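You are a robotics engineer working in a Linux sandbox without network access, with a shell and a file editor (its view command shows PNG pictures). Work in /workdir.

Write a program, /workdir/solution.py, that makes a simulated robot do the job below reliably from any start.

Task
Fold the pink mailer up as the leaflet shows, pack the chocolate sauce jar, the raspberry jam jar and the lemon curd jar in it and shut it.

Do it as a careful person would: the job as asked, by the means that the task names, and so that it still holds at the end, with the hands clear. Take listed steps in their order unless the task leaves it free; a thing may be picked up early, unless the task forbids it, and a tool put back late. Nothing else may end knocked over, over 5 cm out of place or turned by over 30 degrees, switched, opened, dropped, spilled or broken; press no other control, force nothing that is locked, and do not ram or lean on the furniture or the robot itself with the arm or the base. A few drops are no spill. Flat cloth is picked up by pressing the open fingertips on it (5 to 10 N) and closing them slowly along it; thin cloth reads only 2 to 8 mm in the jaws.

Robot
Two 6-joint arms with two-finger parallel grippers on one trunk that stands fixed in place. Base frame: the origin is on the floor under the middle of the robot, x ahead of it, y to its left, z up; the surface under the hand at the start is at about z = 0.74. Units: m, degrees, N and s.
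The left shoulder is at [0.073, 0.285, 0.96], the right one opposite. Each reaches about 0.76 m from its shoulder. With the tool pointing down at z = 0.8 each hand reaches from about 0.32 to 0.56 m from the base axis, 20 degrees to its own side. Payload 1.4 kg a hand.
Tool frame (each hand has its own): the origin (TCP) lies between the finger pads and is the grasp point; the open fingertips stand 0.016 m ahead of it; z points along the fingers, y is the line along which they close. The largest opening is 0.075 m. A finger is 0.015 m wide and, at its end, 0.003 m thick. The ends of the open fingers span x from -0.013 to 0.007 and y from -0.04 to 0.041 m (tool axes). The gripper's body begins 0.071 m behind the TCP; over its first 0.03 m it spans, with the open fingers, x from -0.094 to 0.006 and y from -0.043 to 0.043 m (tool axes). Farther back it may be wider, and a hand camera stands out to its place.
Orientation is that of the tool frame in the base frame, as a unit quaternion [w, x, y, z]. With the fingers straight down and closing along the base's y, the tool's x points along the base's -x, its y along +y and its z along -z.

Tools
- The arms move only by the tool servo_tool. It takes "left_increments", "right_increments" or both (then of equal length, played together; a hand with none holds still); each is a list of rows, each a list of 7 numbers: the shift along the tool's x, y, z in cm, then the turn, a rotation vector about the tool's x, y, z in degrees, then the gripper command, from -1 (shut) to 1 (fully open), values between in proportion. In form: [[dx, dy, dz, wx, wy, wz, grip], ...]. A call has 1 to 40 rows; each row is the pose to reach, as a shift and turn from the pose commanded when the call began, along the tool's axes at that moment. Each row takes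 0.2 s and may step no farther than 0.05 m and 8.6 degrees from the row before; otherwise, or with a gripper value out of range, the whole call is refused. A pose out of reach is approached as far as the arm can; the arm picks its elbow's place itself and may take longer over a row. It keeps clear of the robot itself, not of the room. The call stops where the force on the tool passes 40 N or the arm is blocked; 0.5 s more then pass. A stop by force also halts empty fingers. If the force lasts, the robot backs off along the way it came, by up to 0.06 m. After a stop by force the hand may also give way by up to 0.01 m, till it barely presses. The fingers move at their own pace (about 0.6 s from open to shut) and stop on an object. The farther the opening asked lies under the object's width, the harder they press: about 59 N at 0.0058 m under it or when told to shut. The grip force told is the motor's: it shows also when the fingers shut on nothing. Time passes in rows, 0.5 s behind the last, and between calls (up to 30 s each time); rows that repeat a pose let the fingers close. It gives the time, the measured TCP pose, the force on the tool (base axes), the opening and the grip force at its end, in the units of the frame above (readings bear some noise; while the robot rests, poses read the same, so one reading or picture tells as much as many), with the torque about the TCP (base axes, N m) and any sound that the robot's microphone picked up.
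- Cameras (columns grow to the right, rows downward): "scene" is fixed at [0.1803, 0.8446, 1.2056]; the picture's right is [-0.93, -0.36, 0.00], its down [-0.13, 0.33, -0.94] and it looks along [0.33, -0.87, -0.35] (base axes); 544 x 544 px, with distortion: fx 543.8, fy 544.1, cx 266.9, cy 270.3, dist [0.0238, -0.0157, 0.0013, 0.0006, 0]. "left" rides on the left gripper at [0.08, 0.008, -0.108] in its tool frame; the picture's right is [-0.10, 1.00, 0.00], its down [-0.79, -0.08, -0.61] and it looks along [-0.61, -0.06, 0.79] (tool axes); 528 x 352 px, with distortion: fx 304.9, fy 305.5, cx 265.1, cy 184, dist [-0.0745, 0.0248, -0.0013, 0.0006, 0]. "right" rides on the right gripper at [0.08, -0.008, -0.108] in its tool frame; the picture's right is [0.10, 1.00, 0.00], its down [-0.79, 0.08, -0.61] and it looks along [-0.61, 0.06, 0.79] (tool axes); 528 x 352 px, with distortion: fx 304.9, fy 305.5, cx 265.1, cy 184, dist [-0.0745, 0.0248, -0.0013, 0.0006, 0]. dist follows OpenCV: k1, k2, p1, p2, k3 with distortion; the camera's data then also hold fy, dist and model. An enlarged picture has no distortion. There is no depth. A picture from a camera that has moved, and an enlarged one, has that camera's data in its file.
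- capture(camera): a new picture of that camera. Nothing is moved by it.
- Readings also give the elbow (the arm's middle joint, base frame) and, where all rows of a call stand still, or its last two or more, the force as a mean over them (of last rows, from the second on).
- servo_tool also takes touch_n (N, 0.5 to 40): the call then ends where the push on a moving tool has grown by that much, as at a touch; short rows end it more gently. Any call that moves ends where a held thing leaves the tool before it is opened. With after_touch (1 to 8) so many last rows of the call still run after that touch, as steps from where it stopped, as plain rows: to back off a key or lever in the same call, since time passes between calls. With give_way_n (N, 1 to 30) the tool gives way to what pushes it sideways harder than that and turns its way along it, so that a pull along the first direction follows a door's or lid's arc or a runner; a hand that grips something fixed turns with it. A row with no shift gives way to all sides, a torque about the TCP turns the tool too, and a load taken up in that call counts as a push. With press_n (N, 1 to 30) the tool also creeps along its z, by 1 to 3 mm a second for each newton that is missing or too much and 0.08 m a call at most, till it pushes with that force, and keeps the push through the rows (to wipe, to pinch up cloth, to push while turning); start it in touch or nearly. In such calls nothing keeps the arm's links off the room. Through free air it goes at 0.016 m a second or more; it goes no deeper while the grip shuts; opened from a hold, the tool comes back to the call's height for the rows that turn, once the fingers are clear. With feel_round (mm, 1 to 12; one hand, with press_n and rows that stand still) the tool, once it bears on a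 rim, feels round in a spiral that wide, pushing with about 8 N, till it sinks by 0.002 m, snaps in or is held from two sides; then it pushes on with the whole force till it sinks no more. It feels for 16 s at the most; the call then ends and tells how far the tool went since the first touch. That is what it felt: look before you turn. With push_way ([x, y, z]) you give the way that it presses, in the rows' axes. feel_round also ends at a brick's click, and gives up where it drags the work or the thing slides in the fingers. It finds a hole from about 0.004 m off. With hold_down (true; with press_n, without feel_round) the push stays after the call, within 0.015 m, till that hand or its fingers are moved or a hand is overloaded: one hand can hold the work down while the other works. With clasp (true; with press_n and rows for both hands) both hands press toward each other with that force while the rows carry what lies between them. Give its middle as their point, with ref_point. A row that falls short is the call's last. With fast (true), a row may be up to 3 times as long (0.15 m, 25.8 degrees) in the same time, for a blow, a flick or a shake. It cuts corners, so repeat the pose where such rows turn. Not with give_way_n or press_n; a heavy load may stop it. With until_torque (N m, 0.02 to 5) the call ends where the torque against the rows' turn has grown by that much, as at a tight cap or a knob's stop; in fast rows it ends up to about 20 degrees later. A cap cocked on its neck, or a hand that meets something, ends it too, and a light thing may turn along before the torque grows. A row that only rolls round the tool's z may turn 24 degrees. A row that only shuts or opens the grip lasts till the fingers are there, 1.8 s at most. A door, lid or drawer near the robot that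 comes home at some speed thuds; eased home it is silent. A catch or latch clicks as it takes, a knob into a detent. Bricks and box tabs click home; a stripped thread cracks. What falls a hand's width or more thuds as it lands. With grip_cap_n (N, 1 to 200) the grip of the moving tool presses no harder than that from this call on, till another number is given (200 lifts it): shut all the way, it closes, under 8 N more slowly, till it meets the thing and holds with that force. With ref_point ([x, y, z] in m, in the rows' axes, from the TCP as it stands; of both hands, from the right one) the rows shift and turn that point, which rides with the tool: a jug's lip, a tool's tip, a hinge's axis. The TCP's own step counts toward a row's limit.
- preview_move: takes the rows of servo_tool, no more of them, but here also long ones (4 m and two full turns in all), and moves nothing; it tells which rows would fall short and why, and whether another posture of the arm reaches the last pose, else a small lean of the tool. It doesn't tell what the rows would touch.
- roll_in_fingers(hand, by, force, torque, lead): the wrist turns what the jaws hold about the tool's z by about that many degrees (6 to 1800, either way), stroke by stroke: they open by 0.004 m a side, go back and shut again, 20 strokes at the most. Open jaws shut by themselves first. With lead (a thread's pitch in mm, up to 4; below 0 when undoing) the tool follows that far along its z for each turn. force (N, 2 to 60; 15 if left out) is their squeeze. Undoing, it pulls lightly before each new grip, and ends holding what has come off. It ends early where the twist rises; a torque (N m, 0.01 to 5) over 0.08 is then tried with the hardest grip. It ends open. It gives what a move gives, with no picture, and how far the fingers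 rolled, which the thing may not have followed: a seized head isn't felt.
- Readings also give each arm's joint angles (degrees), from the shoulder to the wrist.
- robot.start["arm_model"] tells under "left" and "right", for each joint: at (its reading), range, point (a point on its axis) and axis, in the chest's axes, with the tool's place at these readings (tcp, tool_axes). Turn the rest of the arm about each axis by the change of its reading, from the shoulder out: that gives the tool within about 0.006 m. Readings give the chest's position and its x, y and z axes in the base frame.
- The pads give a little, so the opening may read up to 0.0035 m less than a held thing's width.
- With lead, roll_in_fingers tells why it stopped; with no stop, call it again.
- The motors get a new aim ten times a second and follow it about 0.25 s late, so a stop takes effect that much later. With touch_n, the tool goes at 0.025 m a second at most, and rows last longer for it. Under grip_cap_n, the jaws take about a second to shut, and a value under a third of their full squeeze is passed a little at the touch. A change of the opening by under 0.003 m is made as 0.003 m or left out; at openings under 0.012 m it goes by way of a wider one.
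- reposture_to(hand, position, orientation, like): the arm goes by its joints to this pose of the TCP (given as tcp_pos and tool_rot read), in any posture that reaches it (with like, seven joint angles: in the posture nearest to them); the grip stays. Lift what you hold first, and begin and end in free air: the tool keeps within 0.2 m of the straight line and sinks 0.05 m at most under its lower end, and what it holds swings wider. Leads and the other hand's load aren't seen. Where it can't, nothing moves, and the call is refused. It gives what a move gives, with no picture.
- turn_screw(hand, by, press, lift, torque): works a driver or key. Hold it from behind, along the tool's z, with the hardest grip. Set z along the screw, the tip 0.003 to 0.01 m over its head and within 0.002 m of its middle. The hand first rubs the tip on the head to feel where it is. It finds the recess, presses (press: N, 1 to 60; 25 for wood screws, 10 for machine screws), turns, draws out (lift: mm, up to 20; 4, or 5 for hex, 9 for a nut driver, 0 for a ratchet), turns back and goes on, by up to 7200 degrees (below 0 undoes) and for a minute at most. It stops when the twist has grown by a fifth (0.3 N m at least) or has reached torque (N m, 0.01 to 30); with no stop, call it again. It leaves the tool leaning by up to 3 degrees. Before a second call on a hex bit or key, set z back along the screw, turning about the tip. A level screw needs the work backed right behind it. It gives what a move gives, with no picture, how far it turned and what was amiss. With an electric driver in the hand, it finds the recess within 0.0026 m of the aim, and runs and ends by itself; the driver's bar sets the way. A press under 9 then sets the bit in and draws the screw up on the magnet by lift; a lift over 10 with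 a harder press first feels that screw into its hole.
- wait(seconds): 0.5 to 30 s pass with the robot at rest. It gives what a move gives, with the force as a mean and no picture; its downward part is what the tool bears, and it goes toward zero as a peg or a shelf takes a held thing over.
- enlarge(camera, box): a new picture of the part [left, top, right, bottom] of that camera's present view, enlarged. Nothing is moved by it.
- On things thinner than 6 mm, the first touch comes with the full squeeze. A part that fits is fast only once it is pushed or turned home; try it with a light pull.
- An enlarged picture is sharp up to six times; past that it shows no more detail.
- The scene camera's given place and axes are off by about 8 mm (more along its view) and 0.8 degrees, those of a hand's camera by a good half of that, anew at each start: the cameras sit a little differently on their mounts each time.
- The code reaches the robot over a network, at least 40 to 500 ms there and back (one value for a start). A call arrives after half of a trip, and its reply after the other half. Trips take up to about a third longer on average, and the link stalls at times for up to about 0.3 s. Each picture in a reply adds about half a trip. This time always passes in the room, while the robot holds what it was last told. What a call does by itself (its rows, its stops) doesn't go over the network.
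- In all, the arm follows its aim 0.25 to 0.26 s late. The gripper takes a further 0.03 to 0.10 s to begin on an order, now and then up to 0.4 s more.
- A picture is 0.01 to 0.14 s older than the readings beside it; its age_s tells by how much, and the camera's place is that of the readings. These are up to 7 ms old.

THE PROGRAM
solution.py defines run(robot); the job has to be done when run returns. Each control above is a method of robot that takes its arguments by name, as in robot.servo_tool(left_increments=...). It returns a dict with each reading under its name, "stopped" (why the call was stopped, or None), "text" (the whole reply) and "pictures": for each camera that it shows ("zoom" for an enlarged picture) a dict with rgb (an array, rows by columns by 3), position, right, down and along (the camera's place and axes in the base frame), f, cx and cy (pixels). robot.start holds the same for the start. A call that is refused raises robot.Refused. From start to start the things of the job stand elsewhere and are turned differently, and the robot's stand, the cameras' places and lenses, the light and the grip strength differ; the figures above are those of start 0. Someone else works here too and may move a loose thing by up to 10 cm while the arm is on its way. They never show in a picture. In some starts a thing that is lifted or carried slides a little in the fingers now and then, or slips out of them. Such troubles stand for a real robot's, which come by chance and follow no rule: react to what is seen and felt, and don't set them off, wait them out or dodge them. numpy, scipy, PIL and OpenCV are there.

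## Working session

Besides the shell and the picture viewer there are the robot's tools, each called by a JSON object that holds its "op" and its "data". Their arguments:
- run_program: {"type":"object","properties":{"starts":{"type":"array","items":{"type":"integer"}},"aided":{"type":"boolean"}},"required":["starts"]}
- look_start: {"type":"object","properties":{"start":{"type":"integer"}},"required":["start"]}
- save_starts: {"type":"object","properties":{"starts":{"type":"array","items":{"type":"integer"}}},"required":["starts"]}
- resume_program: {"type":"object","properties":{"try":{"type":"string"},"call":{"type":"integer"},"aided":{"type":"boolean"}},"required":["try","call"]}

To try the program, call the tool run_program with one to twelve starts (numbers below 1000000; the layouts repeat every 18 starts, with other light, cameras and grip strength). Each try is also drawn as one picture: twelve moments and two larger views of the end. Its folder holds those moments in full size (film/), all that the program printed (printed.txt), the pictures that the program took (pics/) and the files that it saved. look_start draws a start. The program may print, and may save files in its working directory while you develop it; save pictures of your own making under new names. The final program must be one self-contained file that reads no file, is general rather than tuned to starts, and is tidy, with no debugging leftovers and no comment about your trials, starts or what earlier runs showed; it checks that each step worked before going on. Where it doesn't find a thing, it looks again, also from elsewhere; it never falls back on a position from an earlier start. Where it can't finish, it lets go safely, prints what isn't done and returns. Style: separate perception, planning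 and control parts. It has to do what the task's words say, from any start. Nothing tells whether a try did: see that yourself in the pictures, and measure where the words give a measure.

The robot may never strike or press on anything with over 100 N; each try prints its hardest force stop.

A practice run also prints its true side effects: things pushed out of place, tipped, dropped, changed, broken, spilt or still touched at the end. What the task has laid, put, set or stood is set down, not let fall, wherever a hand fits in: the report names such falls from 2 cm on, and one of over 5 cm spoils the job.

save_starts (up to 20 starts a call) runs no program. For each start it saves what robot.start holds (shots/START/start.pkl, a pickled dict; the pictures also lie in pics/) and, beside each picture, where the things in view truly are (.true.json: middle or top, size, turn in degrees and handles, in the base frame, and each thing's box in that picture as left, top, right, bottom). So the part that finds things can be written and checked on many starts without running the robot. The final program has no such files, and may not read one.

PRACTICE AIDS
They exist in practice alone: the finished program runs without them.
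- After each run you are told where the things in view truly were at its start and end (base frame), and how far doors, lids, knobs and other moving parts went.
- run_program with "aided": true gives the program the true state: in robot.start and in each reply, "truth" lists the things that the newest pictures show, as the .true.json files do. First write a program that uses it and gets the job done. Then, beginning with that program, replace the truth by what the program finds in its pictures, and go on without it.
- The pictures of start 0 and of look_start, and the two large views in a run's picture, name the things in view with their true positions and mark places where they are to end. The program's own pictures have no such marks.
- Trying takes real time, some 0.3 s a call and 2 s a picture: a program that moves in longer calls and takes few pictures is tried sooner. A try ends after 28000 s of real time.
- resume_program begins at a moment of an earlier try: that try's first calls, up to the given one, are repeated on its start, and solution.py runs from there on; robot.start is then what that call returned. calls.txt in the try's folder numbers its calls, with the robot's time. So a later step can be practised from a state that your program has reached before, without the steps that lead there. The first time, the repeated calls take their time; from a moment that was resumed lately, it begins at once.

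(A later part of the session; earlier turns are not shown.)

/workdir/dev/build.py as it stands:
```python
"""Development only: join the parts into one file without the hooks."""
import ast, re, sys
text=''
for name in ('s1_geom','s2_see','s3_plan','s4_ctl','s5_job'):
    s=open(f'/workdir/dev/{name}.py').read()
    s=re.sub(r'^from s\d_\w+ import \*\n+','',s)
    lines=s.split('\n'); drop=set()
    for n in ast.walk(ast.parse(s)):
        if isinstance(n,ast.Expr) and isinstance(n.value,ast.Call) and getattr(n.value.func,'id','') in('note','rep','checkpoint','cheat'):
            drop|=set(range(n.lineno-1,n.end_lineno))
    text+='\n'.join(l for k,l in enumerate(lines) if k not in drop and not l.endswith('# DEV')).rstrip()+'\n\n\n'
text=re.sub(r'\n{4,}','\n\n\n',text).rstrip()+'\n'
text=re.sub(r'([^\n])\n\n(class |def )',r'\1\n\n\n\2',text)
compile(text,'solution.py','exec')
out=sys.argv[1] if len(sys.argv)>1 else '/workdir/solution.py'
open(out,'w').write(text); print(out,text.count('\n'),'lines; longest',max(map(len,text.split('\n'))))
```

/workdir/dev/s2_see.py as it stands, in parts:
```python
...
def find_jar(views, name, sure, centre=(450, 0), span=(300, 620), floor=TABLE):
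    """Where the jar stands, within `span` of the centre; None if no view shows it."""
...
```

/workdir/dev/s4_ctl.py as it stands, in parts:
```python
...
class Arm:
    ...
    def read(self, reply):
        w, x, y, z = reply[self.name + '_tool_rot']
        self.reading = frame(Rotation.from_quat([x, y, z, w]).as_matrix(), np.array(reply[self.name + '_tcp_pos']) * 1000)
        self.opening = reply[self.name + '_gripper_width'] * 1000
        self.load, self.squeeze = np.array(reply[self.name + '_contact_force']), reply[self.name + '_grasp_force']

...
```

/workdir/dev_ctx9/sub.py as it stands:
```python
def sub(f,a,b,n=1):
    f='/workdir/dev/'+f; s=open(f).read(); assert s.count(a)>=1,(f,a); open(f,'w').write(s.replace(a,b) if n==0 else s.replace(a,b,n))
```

```bash
cd /workdir; grep -n "def find_jars" -A60 dev/s5_job.py; grep -n "def flip_front" -A70 dev/s5_job.py; cat dev/sub.py
```

```text
134:    def find_jars(self, felt=None):
135-        """Look for every jar that is not packed: by its colour or, if glare hides that, as the one jar that is left.
136-
137-        `felt` has the places in the box at which jars were felt to stand; these count for jars that are seen nowhere else.
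138-        """
139-        views, missing = [], [name for name in JARS if name not in self.packed]
140-        for spots, sure in zip(JAR_LOOKOUTS, (.45, .4, .33)):
141-            views += self.look_from(MIDDLE, spots) if missing else []
142-            for name in list(missing):
143-                if (place := find_jar(views, name, sure)) is not None:
144-                    self.saw_jar(name, place)
145-                    missing.remove(name)
146-            if len(missing) == 1:
147-                bare = [view.without(self.mailer.panels()) for view in self.without_jars(views, missing[0])]
148-                if (place := find_jar(bare, None, .46)) is not None:
149-                    self.saw_jar(missing.pop(), place)
150-        for name in missing:
151-            if name not in (felt or {}):
152-                raise Unfinished(f'the {name} was not found')
153-            print(f'The {name} was set down in the box, but cannot be seen there.')
154-            self.packed[name] = felt[name]
155-
156-    def check_packing(self):
157-        """Look into the box for the jars that should be in it, and around it for all that are not seen there."""
158-        self.survey()
159-        views, unseen = self.look_from(lookout(self.mailer), [INSIDE_VIEW]), {}
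160-        for name in set(JARS) - set(self.jars):
161-            place = find_jar(views, name, .38, self.mailer.place[:2], (100, 100), TABLE + CARD)
162-            if place is not None and self.in_box(place):
163-                if norm(self.spot(place) - self.packed.get(name, np.inf)) > 12:
164-                    self.saw_jar(name, place)
165-            elif name in self.packed:
166-                unseen[name] = self.packed.pop(name)
167-        self.find_jars(unseen)
168-
169-    def expect(self, angles):
170-        self.mailer = self.mailer.but(angles)
171-        self.doubts |= set(angles)
172-
173-    # ---- Taking hold of the card ----
174-
175-    def hold(self, side, how):
176-        spot, jaw, force = how
177-        pose = self.mailer.hand(side, *spot, HEEL)
178-        self.approach({side: Goal(shifted(pose, 70 * UP), jaw)}, 80)
179-        self.rig.press({side: pose}, force, jaw)
180-        rep(side, 'hold')
181-
182-    def pinch(self, side, pose, jaw, what):
183-        rig = self.rig
184-        self.approach({side: Goal(backed(pose, 60), jaw)}, 80)
185-        rig.reach({side: pose}, step=20, within=2.5)
186-        rig.grip(side, 0, 60)
187-        rep(side, 'pinched ' + what)
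188-        if not 1.2 < rig.arms[side].opening < 5:
189-            raise Trouble(f'the {what} is not in the fingers')
190-
191-    def pinch_front(self, side, x=-65, pitch=25):
192-        angle = self.mailer.angles['front']
193-        self.pinch(side, front_pinch(side, self.mailer, x, (angle + max(angle, 88)) / 2, pitch=pitch).pose, 40, 'front wall')
194-
272:    def flip_front(self, side=RIGHT):
273-        """Lift the flat front wall by its edge with one pad while the other fingertip stands in its crease."""
274-        self.bring(SLANTED, (9, 12, 4))
275-        rig, arm, m = self.rig, self.rig.arms[side], self.mailer
276-        self.expect({'front': sprung(112)})
277-
278-        def stance(*how, **more):
279-            return flip_goal(side, m, *how, **more)
280-        wide, lifted = 74, m.angles['front'] > 20
281-        self.approach({side: stance(-2.5, wide, wide, rise=90)})
282-        rig.reach({side: stance(-2.5, wide, wide, rise=8)}, step=20)
283-        rig.move({side: stance(-2.5, wide, wide, rise=-2)}, step=5)
284-        for _ in range(6):
285-            press, jaw = 14 if lifted else 20, 43
286-            rig.move({side: stance(-2.5, wide, wide, press, 0, .35)}, step=12, swing=5, hold=1)
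287-            rig.move({side: [stance(-2.5, 69, j, press, 4, .7) for j in np.linspace(wide - 4, jaw, 7)]}, grip_cap_n=10, hold=2)
288-            if lifted:
289-                rig.grip(side, jaw := 0, 14)
290-            rep(side, 'closed', at=finger_tip(1, arm.opening))
291-            grasp = arm.opening + 2
292-            if grasp > jaw + 10:
293-                rig.move({side: [stance(roll, grasp, jaw, *lookup({15: (press, 4), 38: (12, -1), 65: (10, -2.5)}, roll))
294-                                 for roll in np.linspace(2, 52, 6)]}, swing=6, grip_cap_n=15)
295-                lifted |= arm.opening > jaw + 4
296-                rep(side, 'rolled', at=finger_tip(1, arm.opening))
297-            if arm.opening < (20 if jaw else 42):
298-                break
299-            rig.move({side: [stance(18, grasp, jaw, 12), stance(18, wide - 2, wide - 2, 12)]}, swing=5, hold=1)
300-        else:
301-            raise Trouble('the front wall would not lift')
302-        rig.move({side: front_pinch(side, m, 25, 90, 5, down=8)}, grip_cap_n=60, hold=2)
303-        rep(side, 'pinched')
304-        rig.move({side: [front_pinch(side, m, 25, angle, 5, down=down) for angle, down in ((112, 7), (90, 5), (62, 0))]}, swing=5)
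305-        rig.let_go(side, 24)
306-
307-    def fold_front(self, side=RIGHT):
308-        rig, m = self.rig, self.mailer
309-        self.pinch_front(side, 25, 18)
310-        self.expect({'front': sprung(145)} | {part(s, 'front ear'): -6 for s in BOTH})
311-        rig.move({side: [front_pinch(side, m, 25, angle, down=6) for angle in stations(m.angles['front'], 120, 15)]}, swing=6)
312-        for angle in (135, 150):
313-            rig.move({side: front_pinch(side, m, 25, angle, down=7)}, swing=5, hold=1)
314-            rep(side, 'overbent')
315-        rig.move({side: [front_pinch(side, m, 25, angle, down=down) for angle, down in ((130, 5), (105, 3), (88, 1))]}, swing=6)
316-        rig.let_go(side)
317-
318-    def break_back(self, side=RIGHT, x=-55):
319-        """Break the back crease by lifting the base while the back wall is held down."""
320-        rig = self.rig
321-        self.pinch_front(side, x, 18)
322-        self.slide(CREASING.place, side, x)
323-        m = self.mailer
324-        self.hold(-side, ON_BACK_WALL)
325-        self.expect({'back': 15})
326-
327-        def lifted(angle, force=0):
328-            goal = front_pinch(side, m.but({'base': angle}), x, 86)
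329-            return Goal(goal.pose, 0, m.vector(side, (0, *(force * polar(90 - angle)))), goal.at)
330-        rig.sweep(side, [lifted(a, 2) for a in np.linspace(12, 46, 4)], [lifted(a) for a in (36, 28, 20)])
331-        rig.withdraw(-side, 30)
332-        rig.move({side: [lifted(12), lifted(0, -1)]}, step=12)
333-        rig.let_go(side)
334-
335-    def fold_back(self, side=RIGHT, top=150):
336-        """Hook the far end of the lid, swing it over and press the back wall down after it."""
337-        if self.angle('back') < 10:
338-            self.break_back(side)
339-        self.hold(-side, ON_FLAP)
340-        rig, m = self.rig, self.mailer.but({'base': 0})
341-        rest = m.angles['back']
342-        path = hook_path(side, m, back_goal(side, m, rest - 6), 6)
def sub(f,a,b,n=1):
    f='/workdir/dev/'+f; s=open(f).read(); assert s.count(a)>=1,(f,a); open(f,'w').write(s.replace(a,b) if n==0 else s.replace(a,b,n))
```

```bash
cd /workdir; grep -n "def find_jar" -A48 dev/s2_see.py; sed -n 60,133p dev/s5_job.py; grep -n "JAR_LOOKOUTS" -A4 dev/s3_plan.py dev/s5_job.py | head -30; grep -n "squeeze" dev/s4_ctl.py dev/dry.py
```

```text
291:def find_jar(views, name, sure, centre=(450, 0), span=(300, 620), floor=TABLE):
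292-    """Where the jar stands, within `span` of the centre; None if no view shows it."""
293-    height, cell = floor + LID_HEIGHT, 3.
294-    grid = np.stack(np.meshgrid(*(c + np.arange(-s - 36, s + 37, cell) for c, s in zip(centre, span)), [height]), -1)[:, :, 0]
295-    radius = cell * np.hypot(*np.mgrid[-12:13, -12:13])
296-    disc, ring = radius < 20, (radius > 29) & (radius < 36)
297-    found = [(0, None)]
298-    for view in views:
299-        tint = jar_tint(view, name)
300-        near = norm(grid - view.camera[:3, 3]) < 3 * (view.camera[2, 3] - height)
301-        plan = sample(tint * view.clear, view.pixels(grid)) * near * (apply(inverse(view.camera), grid)[..., 2] > 40)
302-        blobs = cv2.filter2D(plan.astype(np.float32), -1, disc / disc.sum() - ring / ring.sum())[12:-12, 12:-12]
303-        for _ in range(2):
304-            row, column = np.unravel_index(blobs.argmax(), blobs.shape)
305-            if blobs[row, column] > .08:
306-                score, place = lid_fit(view, tint, grid[row + 12, column + 12, :2], height)
307-                found.append((score * min(.5 + blobs[row, column], 1), place))
308-            cv2.circle(blobs, (int(column), int(row)), 14, 0, -1)
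309-    score, place = max(found, key=lambda f: f[0])
310-    note('   jar', name, '%.2f' % score, place)
311-    return place if score > sure else None
312-
313-
314-def jar_stands(view, place):
315-    """Whether a close view shows a jar at the place."""
316-    score, seen = lid_fit(view, jar_tint(view, None), place, TABLE + JAR_HEIGHT - 2)
317-    note('   close look %.2f' % score, seen - place)
318-    return score > .25 and norm(seen - place) < 12
319-
320-
321-def fit_mount(views, mount):
322-    """How a camera sits off its nominal mount, from the silhouette of the open fingers; with its information."""
323-    image = cv2.GaussianBlur(np.mean([view.rgb[..., 0] for view in views], 0).astype(np.float32), (0, 0), .7)
324-    points, ways, hands = [], [], []
325-    for which in (1, -1):
326-        for line in FINGER_SILHOUETTE:
327-            for a, b in zip(np.array(line[:-1]) * (1, which, 1), np.array(line[1:]) * (1, which, 1)):
328-                for share in np.linspace(.2, .85, int(np.clip(norm(b - a) / 3, 3, 10))):
329-                    points.append(a + (b - a) * share), ways.append((b - a) / norm(b - a)), hands.append(which)
330-    points, ways = np.array(points), np.array(ways)
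331-
332-    def pixels(x, points=points):
333-        return views[0].project(apply(inverse(nudge(mount, x)), points))
334-    x, prior = np.zeros(6), np.diag(1 / np.square([3, 3, 5.5, .45, .45, .45]))
335-    along = pixels(x, points + ways) - pixels(x)
336-    normals = along[:, ::-1] * (-1, 1) * (np.array(hands) / norm(along))[:, None]
337-
338-    def contrast(x):
339-        return np.clip(sample(image, pixels(x) + 3 * normals) - sample(image, pixels(x) - 3 * normals), -60, 60).sum()
            self.travel({side: Goal(stand.hand(side, *spot), OPENING) for side in sides}, floor)
            self.rig.move({side: self.rig.arms[side].goal for side in sides})
            views += [self.rig.look(side) for side in sides]
        self.onlookers = set(sides)
        return views

    # ---- Looking ----

    def calibrate(self, views):
        """Find the blank, and from views of it the errors of both arms' joints and cameras; tells if they agree."""
        arms = self.rig.arms
        self.mailer = Mailer(search_mailer(views, {}, (380, 0, -90), (190, 260, 63)))
        self.rest(*BOTH)
        stand, shots, mount_fits = Mailer(np.clip(self.mailer.place, (320, -60, -90), (370, 60, -90))), [], {}
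        for side, arm in arms.items():
            for spot in CALIBRATION_VIEWS:
                shots.append((side, *self.look_from(stand, [spot], [side], 90), arm.angles - arm.offset))
            mount_fits[side] = fit_mount([view for s, view, _ in shots if s == side], arm.nominal_mount)
            self.rest(side)
        for _ in range(2):
            sightings = [(side, angles, *found) for side, view, angles in shots if (found := locate_camera(view, self.mailer))]
            if min(sum(s[0] == side for s in sightings) for side in BOTH) < 2:
                return False
            offsets, mounts, self.mailer, errors = solve_calibration(
                sightings, {side: arm.nominal_mount for side, arm in arms.items()}, mount_fits, self.mailer)
            note('calibration', errors, self.mailer.place)
            for side, view, angles in shots:
                view.camera = arm_chain(side, angles + offsets[side])[0] @ mounts[side]
        if len(errors) < 9 or errors.max() > 5:
            return False
        for side, arm in arms.items():
            arm.offset, arm.mount = offsets[side], mounts[side]
        cheat(self, 'frame')                                                            # DEV
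        return True

    def find_blank(self):
        views = [self.rig.look(side, self.rig.robot.start) for side in BOTH]
        for spots in (OVERVIEWS[:1], OVERVIEWS[:2], OVERVIEWS):
            if self.calibrate(views + self.look_from(MIDDLE, spots, floor=200)):
                return
            views = []
        raise Unfinished('the mailer was not found')

    def without_jars(self, views, but=None):
        places = self.jars | {name: apply(self.mailer.pose, (*spot, 0))[:2] for name, spot in self.packed.items()}
        return [view.without(jar_cloud(place) for name, place in places.items() if name != but) for view in views]

    def survey(self):
        """Look where the mailer lies and how its creases stand."""
        for last, spots in ((False, LOOKOUTS), (False, OVERVIEWS[:2]), (True, LOOKOUTS)):
            views = self.look_from(lookout(self.mailer), spots)
            fit = recognise(self.without_jars(views), self.mailer, self.doubts)
            note('   survey %.2f %.2f' % (fit.agreement, fit.cover))
            self.mailer = fit.mailer
            if fit.sound and spots is LOOKOUTS or last and fit.agreement > .55 and fit.cover > .7:
                self.doubts, self.touched = set(), False
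                cheat(self, 'mailer')                                                   # DEV
                return
        raise Unfinished('the mailer was not found')

    def spot(self, place):
        return self.mailer.local(LEFT, (*place, TABLE))[:2]

    def in_box(self, place):
        return self.locked(LEFT) and (np.abs(self.spot(place)) < (82, 42)).all()

    def saw_jar(self, name, place):
        if self.in_box(place):
            self.packed[name] = self.spot(place)
            self.jars.pop(name, None)
        else:
            self.jars[name] = place
            self.packed.pop(name, None)

dev/s3_plan.py:19:JAR_LOOKOUTS = [[((-290, -40, 205), 90, -6, 0), ((-290, -20, 250), 90, 20, 0)],
dev/s3_plan.py-20-                [((-270, 0, 250), 125, 12, 0), ((-250, 0, 250), 55, 12, 0)], [((-240, -40, 250), 160, -5, 0), OVERVIEWS[0]]]
dev/s3_plan.py-21-
dev/s3_plan.py-22-
dev/s3_plan.py-23-class Skyline:
--
dev/s5_job.py:140:        for spots, sure in zip(JAR_LOOKOUTS, (.45, .4, .33)):
dev/s5_job.py-141-            views += self.look_from(MIDDLE, spots) if missing else []
dev/s5_job.py-142-            for name in list(missing):
dev/s5_job.py-143-                if (place := find_jar(views, name, sure)) is not None:
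dev/s5_job.py-144-                    self.saw_jar(name, place)
dev/s4_ctl.py:32:        self.load, self.squeeze = np.array(reply[self.name + '_contact_force']), reply[self.name + '_grasp_force']
dev/s4_ctl.py:162:    def grip(self, side, jaw, squeeze=200):
dev/s4_ctl.py:164:        self.move({side: Goal(goal.pose, jaw, goal.force, goal.at)}, grip_cap_n=squeeze)
dev/s4_ctl.py:168:        for squeeze in (3, 4, 3):
dev/s4_ctl.py:169:            self.grip(side, 0, squeeze)
dev/s4_ctl.py:170:            if self.arms[side].squeeze < 20:
```

```bash
cd /workdir/dev; python3 - <<'E'
from sub import sub
sub('s5_job.py',"""                if (place := find_jar(bare, None, .46)) is not None:
""","""                near = (self.jars[missing[0]], (130, 130)) if missing[0] in self.jars and spots is not JAR_LOOKOUTS[-1] else ()
                if (place := find_jar(bare, None, .46, *near)) is not None:
""")
sub('s5_job.py',"lifted |= arm.opening > jaw + 4","lifted |= arm.squeeze > 5")
E
cd /workdir; timeout 500 python3 dev/dry.py 14 2>&1 | tail -8; python3 dev/build.py; wc solution.py; grep -nE "note\(|rep\(|DEV|cheat|checkpoint|truth|open\(" solution.py; python3 -m pyflakes solution.py 2>&1 | head
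```

```text
packing the jars                   jar359 cf 11 gd  63 leaf  45 y  450 | jar156 cf 11 gd  63 leaf 259 y -349 gap (86, 'hand', 'hand') rows 151
packing the jars                   jar482 cf 30 gd  63 leaf 259 y  393 | jar 35 cf 20 gd  63 leaf 177 y -391 gap (86, 'hand', 'hand') rows 131
packing the jars                   jar 99 cf 30 gd  63 leaf 259 y  393 | jar 99 cf 23 gd  63 leaf 165 y -382 gap (86, 'hand', 'hand') rows 147
folding the left wing              jar 99 cf 21 gd  63 leaf  92 y  393 | jar 99 cf 17 gd  63 leaf 178 y -303 gap (56, 'hand', 'hand') rows 117
folding the right wing             jar 99 cf 16 gd  63 leaf 193 y  393 | jar 99 cf 26 gd  63 leaf 135 y -338 gap (57, 'hand', 'hand') rows 117
folding the tuck                   jar 99 cf 16 gd  63 leaf 193 y  393 | jar 99 cf 31 gd  63 leaf 259 y -338 gap (213, 'finger', 'finger') rows 88
shutting the lid                   jar 99 cf 16 gd  32 leaf 184 y  393 | jar 99 cf 15 gd  63 leaf  41 y -338 gap (69, 'finger', 'hand') rows 168
557
/workdir/solution.py 1957 lines; longest 144
 1957 12198 98827 solution.py
python3.13: No module named pyflakes
```

```bash
cd /workdir; cat > /tmp/undef.py <<'E'
import ast, builtins, symtable, sys
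src=open('/workdir/solution.py').read()
t=symtable.symtable(src,'s','exec')
top={s.get_name() for s in t.get_symbols() if s.is_assigned() or s.is_imported() or s.is_namespace()}
used=set()
def walk(tb):
    for s in tb.get_symbols():
        if s.is_referenced() and (s.is_global() or tb is t):
            used.add(s.get_name())
            if s.get_name() not in top and not hasattr(builtins,s.get_name()): print('undefined',s.get_name(),tb.get_name())
    for c in tb.get_children(): walk(c)
walk(t)
print('unused top', sorted(top-used))
tree=ast.parse(src)
attrs={n.attr for n in ast.walk(tree) if isinstance(n,ast.Attribute) and isinstance(n.ctx,ast.Load)}
for c in tree.body:
    if isinstance(c,ast.ClassDef):
        for f in c.body:
            if isinstance(f,ast.FunctionDef) and f.name not in attrs and not f.name.startswith('__'): print('unused method',c.name,f.name)
E
python3 /tmp/undef.py; cat dev/build.py; cat dev/dry.py | head -80; cp solution.py /workdir/built_v1.py
```

```text
unused top ['run', 'side']
"""Development only: join the parts into one file without the hooks."""
import ast, re, sys
text=''
for name in ('s1_geom','s2_see','s3_plan','s4_ctl','s5_job'):
    s=open(f'/workdir/dev/{name}.py').read()
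    s=re.sub(r'^from s\d_\w+ import \*\n+','',s)
    lines=s.split('\n'); drop=set()
    for n in ast.walk(ast.parse(s)):
        if isinstance(n,ast.Expr) and isinstance(n.value,ast.Call) and getattr(n.value.func,'id','') in('note','rep','checkpoint','cheat'):
            drop|=set(range(n.lineno-1,n.end_lineno))
    text+='\n'.join(l for k,l in enumerate(lines) if k not in drop and not l.endswith('# DEV')).rstrip()+'\n\n\n'
text=re.sub(r'\n{4,}','\n\n\n',text).rstrip()+'\n'
text=re.sub(r'([^\n])\n\n(class |def )',r'\1\n\n\n\2',text)
compile(text,'solution.py','exec')
out=sys.argv[1] if len(sys.argv)>1 else '/workdir/solution.py'
open(out,'w').write(text); print(out,text.count('\n'),'lines; longest',max(map(len,text.split('\n'))))
"""Development only: run the job on an ideal robot, and tell how near each step comes to the limits."""
import sys; sys.path.insert(0,'/workdir/dev')
from harness import *
import coll, json, glob
class Fake:
    class Refused(Exception): pass
    def __init__(s,start):
        s.start=pickle.load(open(f'/workdir/shots/{start}/start.pkl','rb')); s.rows=[]; s.job=None
        s.things={t['name']:t for f in glob.glob(f'/workdir/shots/{start}/pics/*.true.json') for t in json.load(open(f))['things']}
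        s.pose={side:Arm(side,s.start).reading for side in BOTH}; s.jaw={side:75 for side in BOTH}
    def reply(s):
        r=dict(stopped=None,text='click, click',time=0)
        for side in BOTH:
            n=part(side).strip(); x,y,z,w=Rotation.from_matrix(s.pose[side][:3,:3]).as_quat()
            jar=any(norm(s.pose[side][:2,3]-p)<12 for p in s.job.jars.values()) and s.pose[side][2,3]<TABLE+35 or s.job.rig.arms[side].laden
            r.update({n+'_tool_rot':[w,x,y,z],n+'_tcp_pos':s.pose[side][:3,3]/1000,n+'_gripper_width':max(s.jaw[side],42 if jar else 2)/1000,n+'_contact_force':[0,0,0],n+'_grasp_force':0})
        return r
    def servo_tool(s,**k):
        base=dict(s.pose); n=len(k.get('left_increments') or k['right_increments']); assert n<=40
        for i in range(n):
            for side in BOTH:
                rows=k.get(part(side).strip()+'_increments')
                if rows:
                    p=nudge(base[side],np.array(rows[i][:6])*(10,10,10,1,1,1)); d=difference(s.pose[side],p); assert norm(d[:3])<50 and norm(d[3:])<8.6,d
                    s.pose[side]=p; s.jaw[side]=(rows[i][6]+1)*37.5
            s.rows.append((dict(s.pose),dict(s.jaw)))
        s.calls=getattr(s,'calls',0)+1
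        return s.reply()
def summary(f,tag):
    rows=f.rows[::2]+f.rows[-1:]; out=[]
    for side in BOTH:
        P=[hand_points(side,p[side],j[side]) for p,j in rows]; cf=min(comfort(side,p[side]) for p,j in rows); A=np.concatenate(P)
        gd=np.maximum(A[:,0]-155,A[:,2]-855).min()
        lf=np.maximum(550+.65*(A[:,2]-740)-A[:,0],45-A[:,1]).min()
        jar=min([np.hypot(np.maximum(norm(A[:,:2]-j)-22,0),np.maximum(A[:,2]-779,0)).min() for j in f.job.jars.values()],default=99)
        out.append('jar%3d cf%3d gd%4d leaf%4d y%5d'%(jar,cf,gd,lf,(A[:,1]*-side).max()*-side))
    g=min(coll.gap(p[LEFT],p[RIGHT])[0] for p,j in rows)
    print('%-34s'%tag,' | '.join(out),'gap',g,'rows',len(f.rows)); f.rows=[]
def dry(start):
    f=Fake(start); job=f.job=Job(f)
    s4_ctl.Arm.learn=lambda *a:None; Rig.settle=lambda *a,**k:None; Rig.look=lambda *a:None
    m=f.things['pink mailer']; job.mailer=Mailer((m['centre'][0]*1000,m['centre'][1]*1000,m['yaw']))
    job.jars={n:np.array(f.things[n]['centre'][:2])*1000 for n in JARS}
    s5_job.checkpoint=lambda job,tag:summary(f,tag)
    Job.survey=lambda s:s.look_from(lookout(s.mailer),LOOKOUTS)
    Job.find_jars=lambda s,felt=None:s.look_from(MIDDLE,JAR_LOOKOUTS[0])
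    Job.approach=Job.travel; s5_job.jar_stands=lambda *a:True; s5_job.wall_angles=lambda *a:(89,89); Job.without_jars=lambda s,v,but=None:v
    def check(s):
        s.look_from(lookout(s.mailer),[INSIDE_VIEW]); s.survey()
        for n,p in list(s.jars.items()):
            q=s.mailer.local(LEFT,(*p,TABLE))[:2]
            if (abs(q)<(82,42)).all(): s.packed[n]=q; del s.jars[n]
    Job.check_packing=check
    return f,job
if __name__=='__main__':
  for st in sys.argv[1:]:
    f,job=dry(int(st)); job.rest(*BOTH); f.rows=[]
    if len(sys.argv)>2: s5_job.checkpoint=lambda *a:None
    before=dict(job.jars)
    job.ensure('making room', lambda: not job.in_the_way(), lambda: job.park_jar(job.in_the_way()[0]), job.find_jars, 6)
    tag=st+' '+' '.join('%d,%d'%tuple(job.jars[n])+'*'*int(norm(job.jars[n]-before[n])>1) for n in JARS)
    if len(sys.argv)>2:
        job.bring(SLANTED,(9,12,4)); summary(f,tag)
        job.mailer=HOME.but({part(s,n):90 for s in BOTH for n in SIDE_CREASES+('front ear','back ear')}|dict(front=90,back=90,lid=-21)); job.survey(); f.rows=[]; job.pack(); summary(f,'   pack')
    else: print(tag); job.fold_walls(); job.turn_in_ears(); job.fold_sides(); job.pack(); job.close(); print(f.calls)
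```

{"op": "run_program", "data": {"starts": [396,398,399,400]}}

```text
start 396: the program ran to its end; ended at 1635 s after 931 calls; force stops 0; side effects: none; picture: runs/098_start396/film.png
truly, at the start (base frame, m): pink mailer middle [0.353, -0.105, 0.741], turned -123.0 degrees; chocolate sauce jar middle [0.418, -0.403, 0.759], turned 169.0 degrees; pink mailer inside top [0.356, -0.107, 0.743], turned -123.0 degrees; raspberry jam jar middle [0.463, 0.165, 0.759], turned 155.0 degrees; lemon curd jar middle [0.548, -0.35, 0.759], turned 49.0 degrees; pink mailer right back ear middle [0.357, -0.257, 0.741], turned to 0.0 degrees (shut 90.0, open 0.0); pink mailer left front ear middle [0.348, 0.047, 0.741], turned to -0.0 degrees (shut 90.0, open 0.0); pink mailer front wall middle [0.279, -0.057, 0.741], turned to 0.0 degrees (shut 90.0, open 0.0); pink mailer right wall top middle [0.26, -0.247, 0.741], turned to 0.0 degrees (shut 90.0, open 0.0); pink mailer right inner wall middle [0.241, -0.276, 0.741], turned to 0.0 degrees (shut 90.0, open 0.0); pink mailer right outer wall middle [0.279, -0.218, 0.741], turned to -0.0 degrees (shut 90.0, open 0.0); pink mailer right lid wing middle [0.436, -0.297, 0.741], turned to 0.0 degrees (shut 90.0, open 0.0); pink mailer left outer wall middle [0.426, 0.008, 0.741], turned to -0.0 degrees (shut 90.0, open 0.0); pink mailer left wall top middle [0.445, 0.037, 0.741], turned to 0.0 degrees (shut 90.0, open 0.0); pink mailer back wall middle [0.426, -0.153, 0.741], turned to -0.0 degrees (shut 90.0, open 0.0); pink mailer right front ear middle [0.212, -0.162, 0.741], turned to -0.0 degrees (shut 90.0, open 0.0)
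truly, at the end (base frame, m): pink mailer left wall top middle [0.373, 0.134, 0.805], turned to 89.6 degrees (shut 90.0, open 0.0); pink mailer left outer wall middle [0.373, 0.137, 0.773], turned to 89.6 degrees (shut 90.0, open 0.0); pink mailer left lid wing middle [0.373, 0.122, 0.779], turned to 97.6 degrees (shut 90.0, open 0.0); pink mailer left inner wall middle [0.373, 0.13, 0.774], turned to 89.7 degrees (shut 90.0, open 0.0); pink mailer right wall top middle [0.367, -0.067, 0.805], turned to 89.2 degrees (shut 90.0, open 0.0); pink mailer right outer wall middle [0.366, -0.07, 0.773], turned to 89.6 degrees (shut 90.0, open 0.0); pink mailer lid middle [0.37, 0.033, 0.802], turned to 91.2 degrees (shut 90.0, open 0.0); pink mailer right inner wall middle [0.367, -0.063, 0.774], turned to 90.1 degrees (shut 90.0, open 0.0); pink mailer right lid wing middle [0.368, -0.054, 0.779], turned to 100.1 degrees (shut 90.0, open 0.0); pink mailer front wall middle [0.313, 0.035, 0.773], turned to 89.2 degrees (shut 90.0, open 0.0); pink mailer tuck flap middle [0.316, 0.035, 0.772], turned to 88.4 degrees (shut 90.0, open 0.0); pink mailer back wall middle [0.426, 0.032, 0.773], turned to 91.2 degrees (shut 90.0, open 0.0); mailer leaflet middle [0.739, 0.233, 0.873], turned -88.0 degrees
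truly, parts that move: pink mailer right back ear turns from 90 (shut) to 0 (open) degrees: 0 at the start, -21.2 to 171 on the way, 89.5 at the end; pink mailer left front ear turns from 90 (shut) to 0 (open) degrees: -0 at the start, -9.3 to 171.9 on the way, 89.5 at the end; pink mailer front wall turns from 90 (shut) to 0 (open) degrees: 0 at the start, 0 to 142.6 on the way, 89.2 at the end; pink mailer right wall top turns from 90 (shut) to 0 (open) degrees: 0 at the start, -0.8 to 99.1 on the way, 89.2 at the end; pink mailer right inner wall turns from 90 (shut) to 0 (open) degrees: 0 at the start, -0.6 to 110.8 on the way, 90.1 at the end; pink mailer right outer wall turns from 90 (shut) to 0 (open) degrees: -0 at the start, -1.3 to 90.5 on the way, 89.6 at the end; pink mailer right lid wing turns from 90 (shut) to 0 (open) degrees: 0 at the start, 0 to 172 on the way, 100.1 at the end; pink mailer left outer wall turns from 90 (shut) to 0 (open) degrees: -0 at the start, -0.8 to 90.5 on the way, 89.6 at the end
The mailer is folded, packed and shut.

start 398: the program ran to its end; ended at 1372 s after 929 calls; force stops 1, the hardest at 40 N; side effects: none; picture: runs/098_start398/film.png
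truly, at the start (base frame, m): pink mailer middle [0.4, 0.119, 0.741], turned -91.0 degrees; chocolate sauce jar middle [0.558, -0.131, 0.759], turned -6.0 degrees; pink mailer inside top [0.404, 0.119, 0.743], turned -91.0 degrees; raspberry jam jar middle [0.402, 0.393, 0.759], turned 152.0 degrees; lemon curd jar middle [0.413, -0.25, 0.759], turned 11.0 degrees; pink mailer right front ear middle [0.312, -0.005, 0.741], turned to -0.0 degrees (shut 90.0, open 0.0); pink mailer right wall top middle [0.398, -0.051, 0.741], turned to 0.0 degrees (shut 90.0, open 0.0); pink mailer right inner wall middle [0.398, -0.085, 0.741], turned to 0.0 degrees (shut 90.0, open 0.0); pink mailer right outer wall middle [0.398, -0.016, 0.741], turned to -0.0 degrees (shut 90.0, open 0.0); pink mailer front wall middle [0.312, 0.12, 0.741], turned to 0.0 degrees (shut 90.0, open 0.0); pink mailer left front ear middle [0.315, 0.245, 0.741], turned to -0.0 degrees (shut 90.0, open 0.0); pink mailer left outer wall middle [0.401, 0.254, 0.741], turned to -0.0 degrees (shut 90.0, open 0.0); pink mailer left wall top middle [0.402, 0.289, 0.741], turned to 0.0 degrees (shut 90.0, open 0.0); pink mailer right back ear middle [0.485, -0.007, 0.741], turned to 0.0 degrees (shut 90.0, open 0.0); pink mailer left inner wall middle [0.402, 0.323, 0.741], turned to 0.0 degrees (shut 90.0, open 0.0); pink mailer back wall middle [0.488, 0.118, 0.741], turned to -0.0 degrees (shut 90.0, open 0.0)
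truly, at the end (base frame, m): pink mailer left wall top middle [0.36, 0.149, 0.805], turned to 90.0 degrees (shut 90.0, open 0.0); pink mailer left outer wall middle [0.36, 0.152, 0.773], turned to 89.6 degrees (shut 90.0, open 0.0); pink mailer left lid wing middle [0.36, 0.137, 0.779], turned to 97.9 degrees (shut 90.0, open 0.0); pink mailer left inner wall middle [0.359, 0.145, 0.774], turned to 89.3 degrees (shut 90.0, open 0.0); pink mailer right wall top middle [0.352, -0.052, 0.805], turned to 87.8 degrees (shut 90.0, open 0.0); pink mailer lid middle [0.356, 0.049, 0.802], turned to 91.2 degrees (shut 90.0, open 0.0); pink mailer right outer wall middle [0.352, -0.055, 0.773], turned to 89.6 degrees (shut 90.0, open 0.0); pink mailer front wall middle [0.299, 0.051, 0.773], turned to 89.2 degrees (shut 90.0, open 0.0); pink mailer right inner wall middle [0.352, -0.048, 0.774], turned to 91.5 degrees (shut 90.0, open 0.0); pink mailer tuck flap middle [0.302, 0.051, 0.772], turned to 88.4 degrees (shut 90.0, open 0.0); pink mailer right lid wing middle [0.353, -0.041, 0.779], turned to 95.9 degrees (shut 90.0, open 0.0); pink mailer back wall middle [0.412, 0.046, 0.773], turned to 91.2 degrees (shut 90.0, open 0.0)
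truly, parts that move: pink mailer right front ear turns from 90 (shut) to 0 (open) degrees: -0 at the start, -10.2 to 171.9 on the way, 89.5 at the end; pink mailer right wall top turns from 90 (shut) to 0 (open) degrees: 0 at the start, -0.2 to 89.4 on the way, 87.8 at the end; pink mailer right inner wall turns from 90 (shut) to 0 (open) degrees: 0 at the start, -0.1 to 110.9 on the way, 91.5 at the end; pink mailer right outer wall turns from 90 (shut) to 0 (open) degrees: -0 at the start, -0 to 90.4 on the way, 89.6 at the end; pink mailer front wall turns from 90 (shut) to 0 (open) degrees: 0 at the start, 0 to 143.1 on the way, 89.2 at the end; pink mailer left front ear turns from 90 (shut) to 0 (open) degrees: -0 at the start, -10.2 to 172 on the way, 89.5 at the end; pink mailer left outer wall turns from 90 (shut) to 0 (open) degrees: -0 at the start, -1.6 to 90.5 on the way, 89.6 at the end; pink mailer left wall top turns from 90 (shut) to 0 (open) degrees: 0 at the start, -1.8 to 99.3 on the way, 90 at the end
lifting the front wall: stopped in row 8 (right hand): the force on the tool passed its limit at 40 N (the readings are from after the stop); the commanded pose is now the measured one
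The mailer is folded, packed and shut.

start 399: the program ran to its end; ended at 1452 s after 890 calls; force stops 0; side effects: none; picture: runs/098_start399/film.png
truly, at the start (base frame, m): pink mailer middle [0.305, -0.043, 0.741], turned -101.0 degrees; chocolate sauce jar middle [0.438, -0.284, 0.759], turned 9.0 degrees; pink mailer inside top [0.309, -0.043, 0.743], turned -101.0 degrees; raspberry jam jar middle [0.566, 0.319, 0.759], turned 98.0 degrees; lemon curd jar middle [0.668, -0.158, 0.759], turned -145.0 degrees; pink mailer left wall top middle [0.336, 0.124, 0.741], turned to 0.0 degrees (shut 90.0, open 0.0); pink mailer left outer wall middle [0.33, 0.09, 0.741], turned to -0.0 degrees (shut 90.0, open 0.0); pink mailer left inner wall middle [0.342, 0.158, 0.741], turned to 0.0 degrees (shut 90.0, open 0.0); pink mailer left front ear middle [0.243, 0.096, 0.741], turned to -0.0 degrees (shut 90.0, open 0.0); pink mailer right outer wall middle [0.28, -0.175, 0.741], turned to -0.0 degrees (shut 90.0, open 0.0); pink mailer right wall top middle [0.273, -0.209, 0.741], turned to 0.0 degrees (shut 90.0, open 0.0); pink mailer right inner wall middle [0.267, -0.243, 0.741], turned to 0.0 degrees (shut 90.0, open 0.0); pink mailer right back ear middle [0.367, -0.181, 0.741], turned to 0.0 degrees (shut 90.0, open 0.0); pink mailer left back ear middle [0.413, 0.064, 0.741], turned to 0.0 degrees (shut 90.0, open 0.0); pink mailer right front ear middle [0.196, -0.149, 0.741], turned to -0.0 degrees (shut 90.0, open 0.0); pink mailer front wall middle [0.218, -0.026, 0.741], turned to 0.0 degrees (shut 90.0, open 0.0)
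truly, at the end (base frame, m): pink mailer left wall top middle [0.375, 0.15, 0.804], turned to 91.0 degrees (shut 90.0, open 0.0); pink mailer left outer wall middle [0.375, 0.154, 0.773], turned to 89.6 degrees (shut 90.0, open 0.0); pink mailer left lid wing middle [0.376, 0.139, 0.779], turned to 97.8 degrees (shut 90.0, open 0.0); pink mailer left inner wall middle [0.375, 0.147, 0.773], turned to 88.3 degrees (shut 90.0, open 0.0); pink mailer right wall top middle [0.374, -0.05, 0.805], turned to 88.4 degrees (shut 90.0, open 0.0); pink mailer lid middle [0.375, 0.05, 0.802], turned to 91.2 degrees (shut 90.0, open 0.0); pink mailer right outer wall middle [0.374, -0.053, 0.773], turned to 89.6 degrees (shut 90.0, open 0.0); pink mailer right inner wall middle [0.374, -0.046, 0.774], turned to 91.0 degrees (shut 90.0, open 0.0); pink mailer right lid wing middle [0.375, -0.038, 0.779], turned to 98.9 degrees (shut 90.0, open 0.0); pink mailer front wall middle [0.318, 0.05, 0.773], turned to 89.2 degrees (shut 90.0, open 0.0); pink mailer tuck flap middle [0.321, 0.05, 0.772], turned to 88.4 degrees (shut 90.0, open 0.0); pink mailer back wall middle [0.431, 0.05, 0.773], turned to 91.2 degrees (shut 90.0, open 0.0); mailer leaflet middle [0.741, 0.341, 0.873], turned -87.0 degrees
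truly, parts that move: pink mailer left wall top turns from 90 (shut) to 0 (open) degrees: 0 at the start, -1.6 to 99.2 on the way, 91 at the end; pink mailer left outer wall turns from 90 (shut) to 0 (open) degrees: -0 at the start, -0.8 to 90.4 on the way, 89.6 at the end; pink mailer left inner wall turns from 90 (shut) to 0 (open) degrees: 0 at the start, -1.4 to 99.4 on the way, 88.3 at the end; pink mailer left front ear turns from 90 (shut) to 0 (open) degrees: -0 at the start, -9.5 to 171.7 on the way, 89.5 at the end; pink mailer right outer wall turns from 90 (shut) to 0 (open) degrees: -0 at the start, -0.1 to 90.5 on the way, 89.6 at the end; pink mailer right wall top turns from 90 (shut) to 0 (open) degrees: 0 at the start, -1.2 to 89.7 on the way, 88.4 at the end; pink mailer right inner wall turns from 90 (shut) to 0 (open) degrees: 0 at the start, -1.1 to 111.4 on the way, 91 at the end; pink mailer right back ear turns from 90 (shut) to 0 (open) degrees: 0 at the start, -19 to 172 on the way, 89.5 at the end
The mailer is folded, packed and shut.

start 400: the program ran to its end; ended at 1447 s after 880 calls; force stops 0; side effects: none; picture: runs/098_start400/film.png
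truly, at the start (base frame, m): pink mailer middle [0.296, -0.073, 0.741], turned -66.0 degrees; chocolate sauce jar middle [0.501, -0.276, 0.759], turned -110.0 degrees; pink mailer inside top [0.3, -0.072, 0.743], turned -66.0 degrees; raspberry jam jar middle [0.463, 0.165, 0.759], turned -147.0 degrees; lemon curd jar middle [0.639, -0.221, 0.759], turned 109.0 degrees; pink mailer right inner wall middle [0.381, -0.259, 0.741], turned to 0.0 degrees (shut 90.0, open 0.0); pink mailer right wall top middle [0.367, -0.228, 0.741], turned to 0.0 degrees (shut 90.0, open 0.0); pink mailer right outer wall middle [0.352, -0.196, 0.741], turned to -0.0 degrees (shut 90.0, open 0.0); pink mailer right back ear middle [0.427, -0.151, 0.741], turned to 0.0 degrees (shut 90.0, open 0.0); pink mailer right front ear middle [0.269, -0.223, 0.741], turned to -0.0 degrees (shut 90.0, open 0.0); pink mailer left outer wall middle [0.241, 0.049, 0.741], turned to -0.0 degrees (shut 90.0, open 0.0); pink mailer left wall top middle [0.226, 0.081, 0.741], turned to 0.0 degrees (shut 90.0, open 0.0); pink mailer left back ear middle [0.324, 0.076, 0.741], turned to 0.0 degrees (shut 90.0, open 0.0); pink mailer left inner wall middle [0.212, 0.112, 0.741], turned to 0.0 degrees (shut 90.0, open 0.0); pink mailer right lid wing middle [0.503, -0.106, 0.741], turned to 0.0 degrees (shut 90.0, open 0.0); pink mailer left front ear middle [0.166, 0.005, 0.741], turned to -0.0 degrees (shut 90.0, open 0.0)
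truly, at the end (base frame, m): pink mailer middle [0.366, 0.039, 0.741], turned -91.0 degrees; pink mailer left wall top middle [0.368, 0.139, 0.804], turned to 90.5 degrees (shut 90.0, open 0.0); pink mailer left outer wall middle [0.368, 0.142, 0.773], turned to 89.6 degrees (shut 90.0, open 0.0); pink mailer left lid wing middle [0.369, 0.127, 0.779], turned to 98.6 degrees (shut 90.0, open 0.0); pink mailer left inner wall middle [0.368, 0.135, 0.773], turned to 88.9 degrees (shut 90.0, open 0.0); pink mailer right wall top middle [0.364, -0.061, 0.805], turned to 89.3 degrees (shut 90.0, open 0.0); pink mailer lid middle [0.366, 0.039, 0.802], turned to 91.2 degrees (shut 90.0, open 0.0); pink mailer right outer wall middle [0.364, -0.065, 0.773], turned to 89.6 degrees (shut 90.0, open 0.0); pink mailer right inner wall middle [0.364, -0.057, 0.774], turned to 90.1 degrees (shut 90.0, open 0.0); pink mailer right lid wing middle [0.365, -0.049, 0.779], turned to 99.3 degrees (shut 90.0, open 0.0); pink mailer front wall middle [0.309, 0.04, 0.773], turned to 89.2 degrees (shut 90.0, open 0.0); pink mailer tuck flap middle [0.312, 0.04, 0.772], turned to 88.4 degrees (shut 90.0, open 0.0); pink mailer back wall middle [0.422, 0.038, 0.773], turned to 91.2 degrees (shut 90.0, open 0.0); mailer leaflet middle [0.666, 0.23, 0.873], turned -80.0 degrees
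truly, parts that move: pink mailer right inner wall turns from 90 (shut) to 0 (open) degrees: 0 at the start, -0.8 to 110.5 on the way, 90.1 at the end; pink mailer right wall top turns from 90 (shut) to 0 (open) degrees: 0 at the start, -0.9 to 98.7 on the way, 89.3 at the end; pink mailer right outer wall turns from 90 (shut) to 0 (open) degrees: -0 at the start, -0.1 to 90.5 on the way, 89.6 at the end; pink mailer right back ear turns from 90 (shut) to 0 (open) degrees: 0 at the start, -18.6 to 172 on the way, 89.5 at the end; pink mailer right front ear turns from 90 (shut) to 0 (open) degrees: -0 at the start, -10.2 to 172 on the way, 89.5 at the end; pink mailer left outer wall turns from 90 (shut) to 0 (open) degrees: -0 at the start, -0 to 90.5 on the way, 89.6 at the end; pink mailer left wall top turns from 90 (shut) to 0 (open) degrees: 0 at the start, -1.7 to 99.1 on the way, 90.5 at the end; pink mailer left back ear turns from 90 (shut) to 0 (open) degrees: 0 at the start, -18.6 to 172 on the way, 89.5 at the end
The mailer is folded, packed and shut.
```

```bash
cd /workdir; cmp solution.py built_v1.py && echo same; for s in 396 398 399 400; do echo "== $s"; cat runs/098_start$s/printed.txt | cut -c1-200; done; ls runs/098_start396/film
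```

```text
same
== 396
The mailer is folded, packed and shut.
== 398
lifting the front wall: stopped in row 8 (right hand): the force on the tool passed its limit at 40 N (the readings are from after the stop); the commanded pose is now the measured one
The mailer is folded, packed and shut.
== 399
The mailer is folded, packed and shut.
== 400
The mailer is folded, packed and shut.
00_0s.png
01_54s.png
02_93s.png
03_151s.png
04_270s.png
05_374s.png
06_580s.png
07_772s.png
08_952s.png
09_1175s.png
10_1380s.png
11_1635s.png
```

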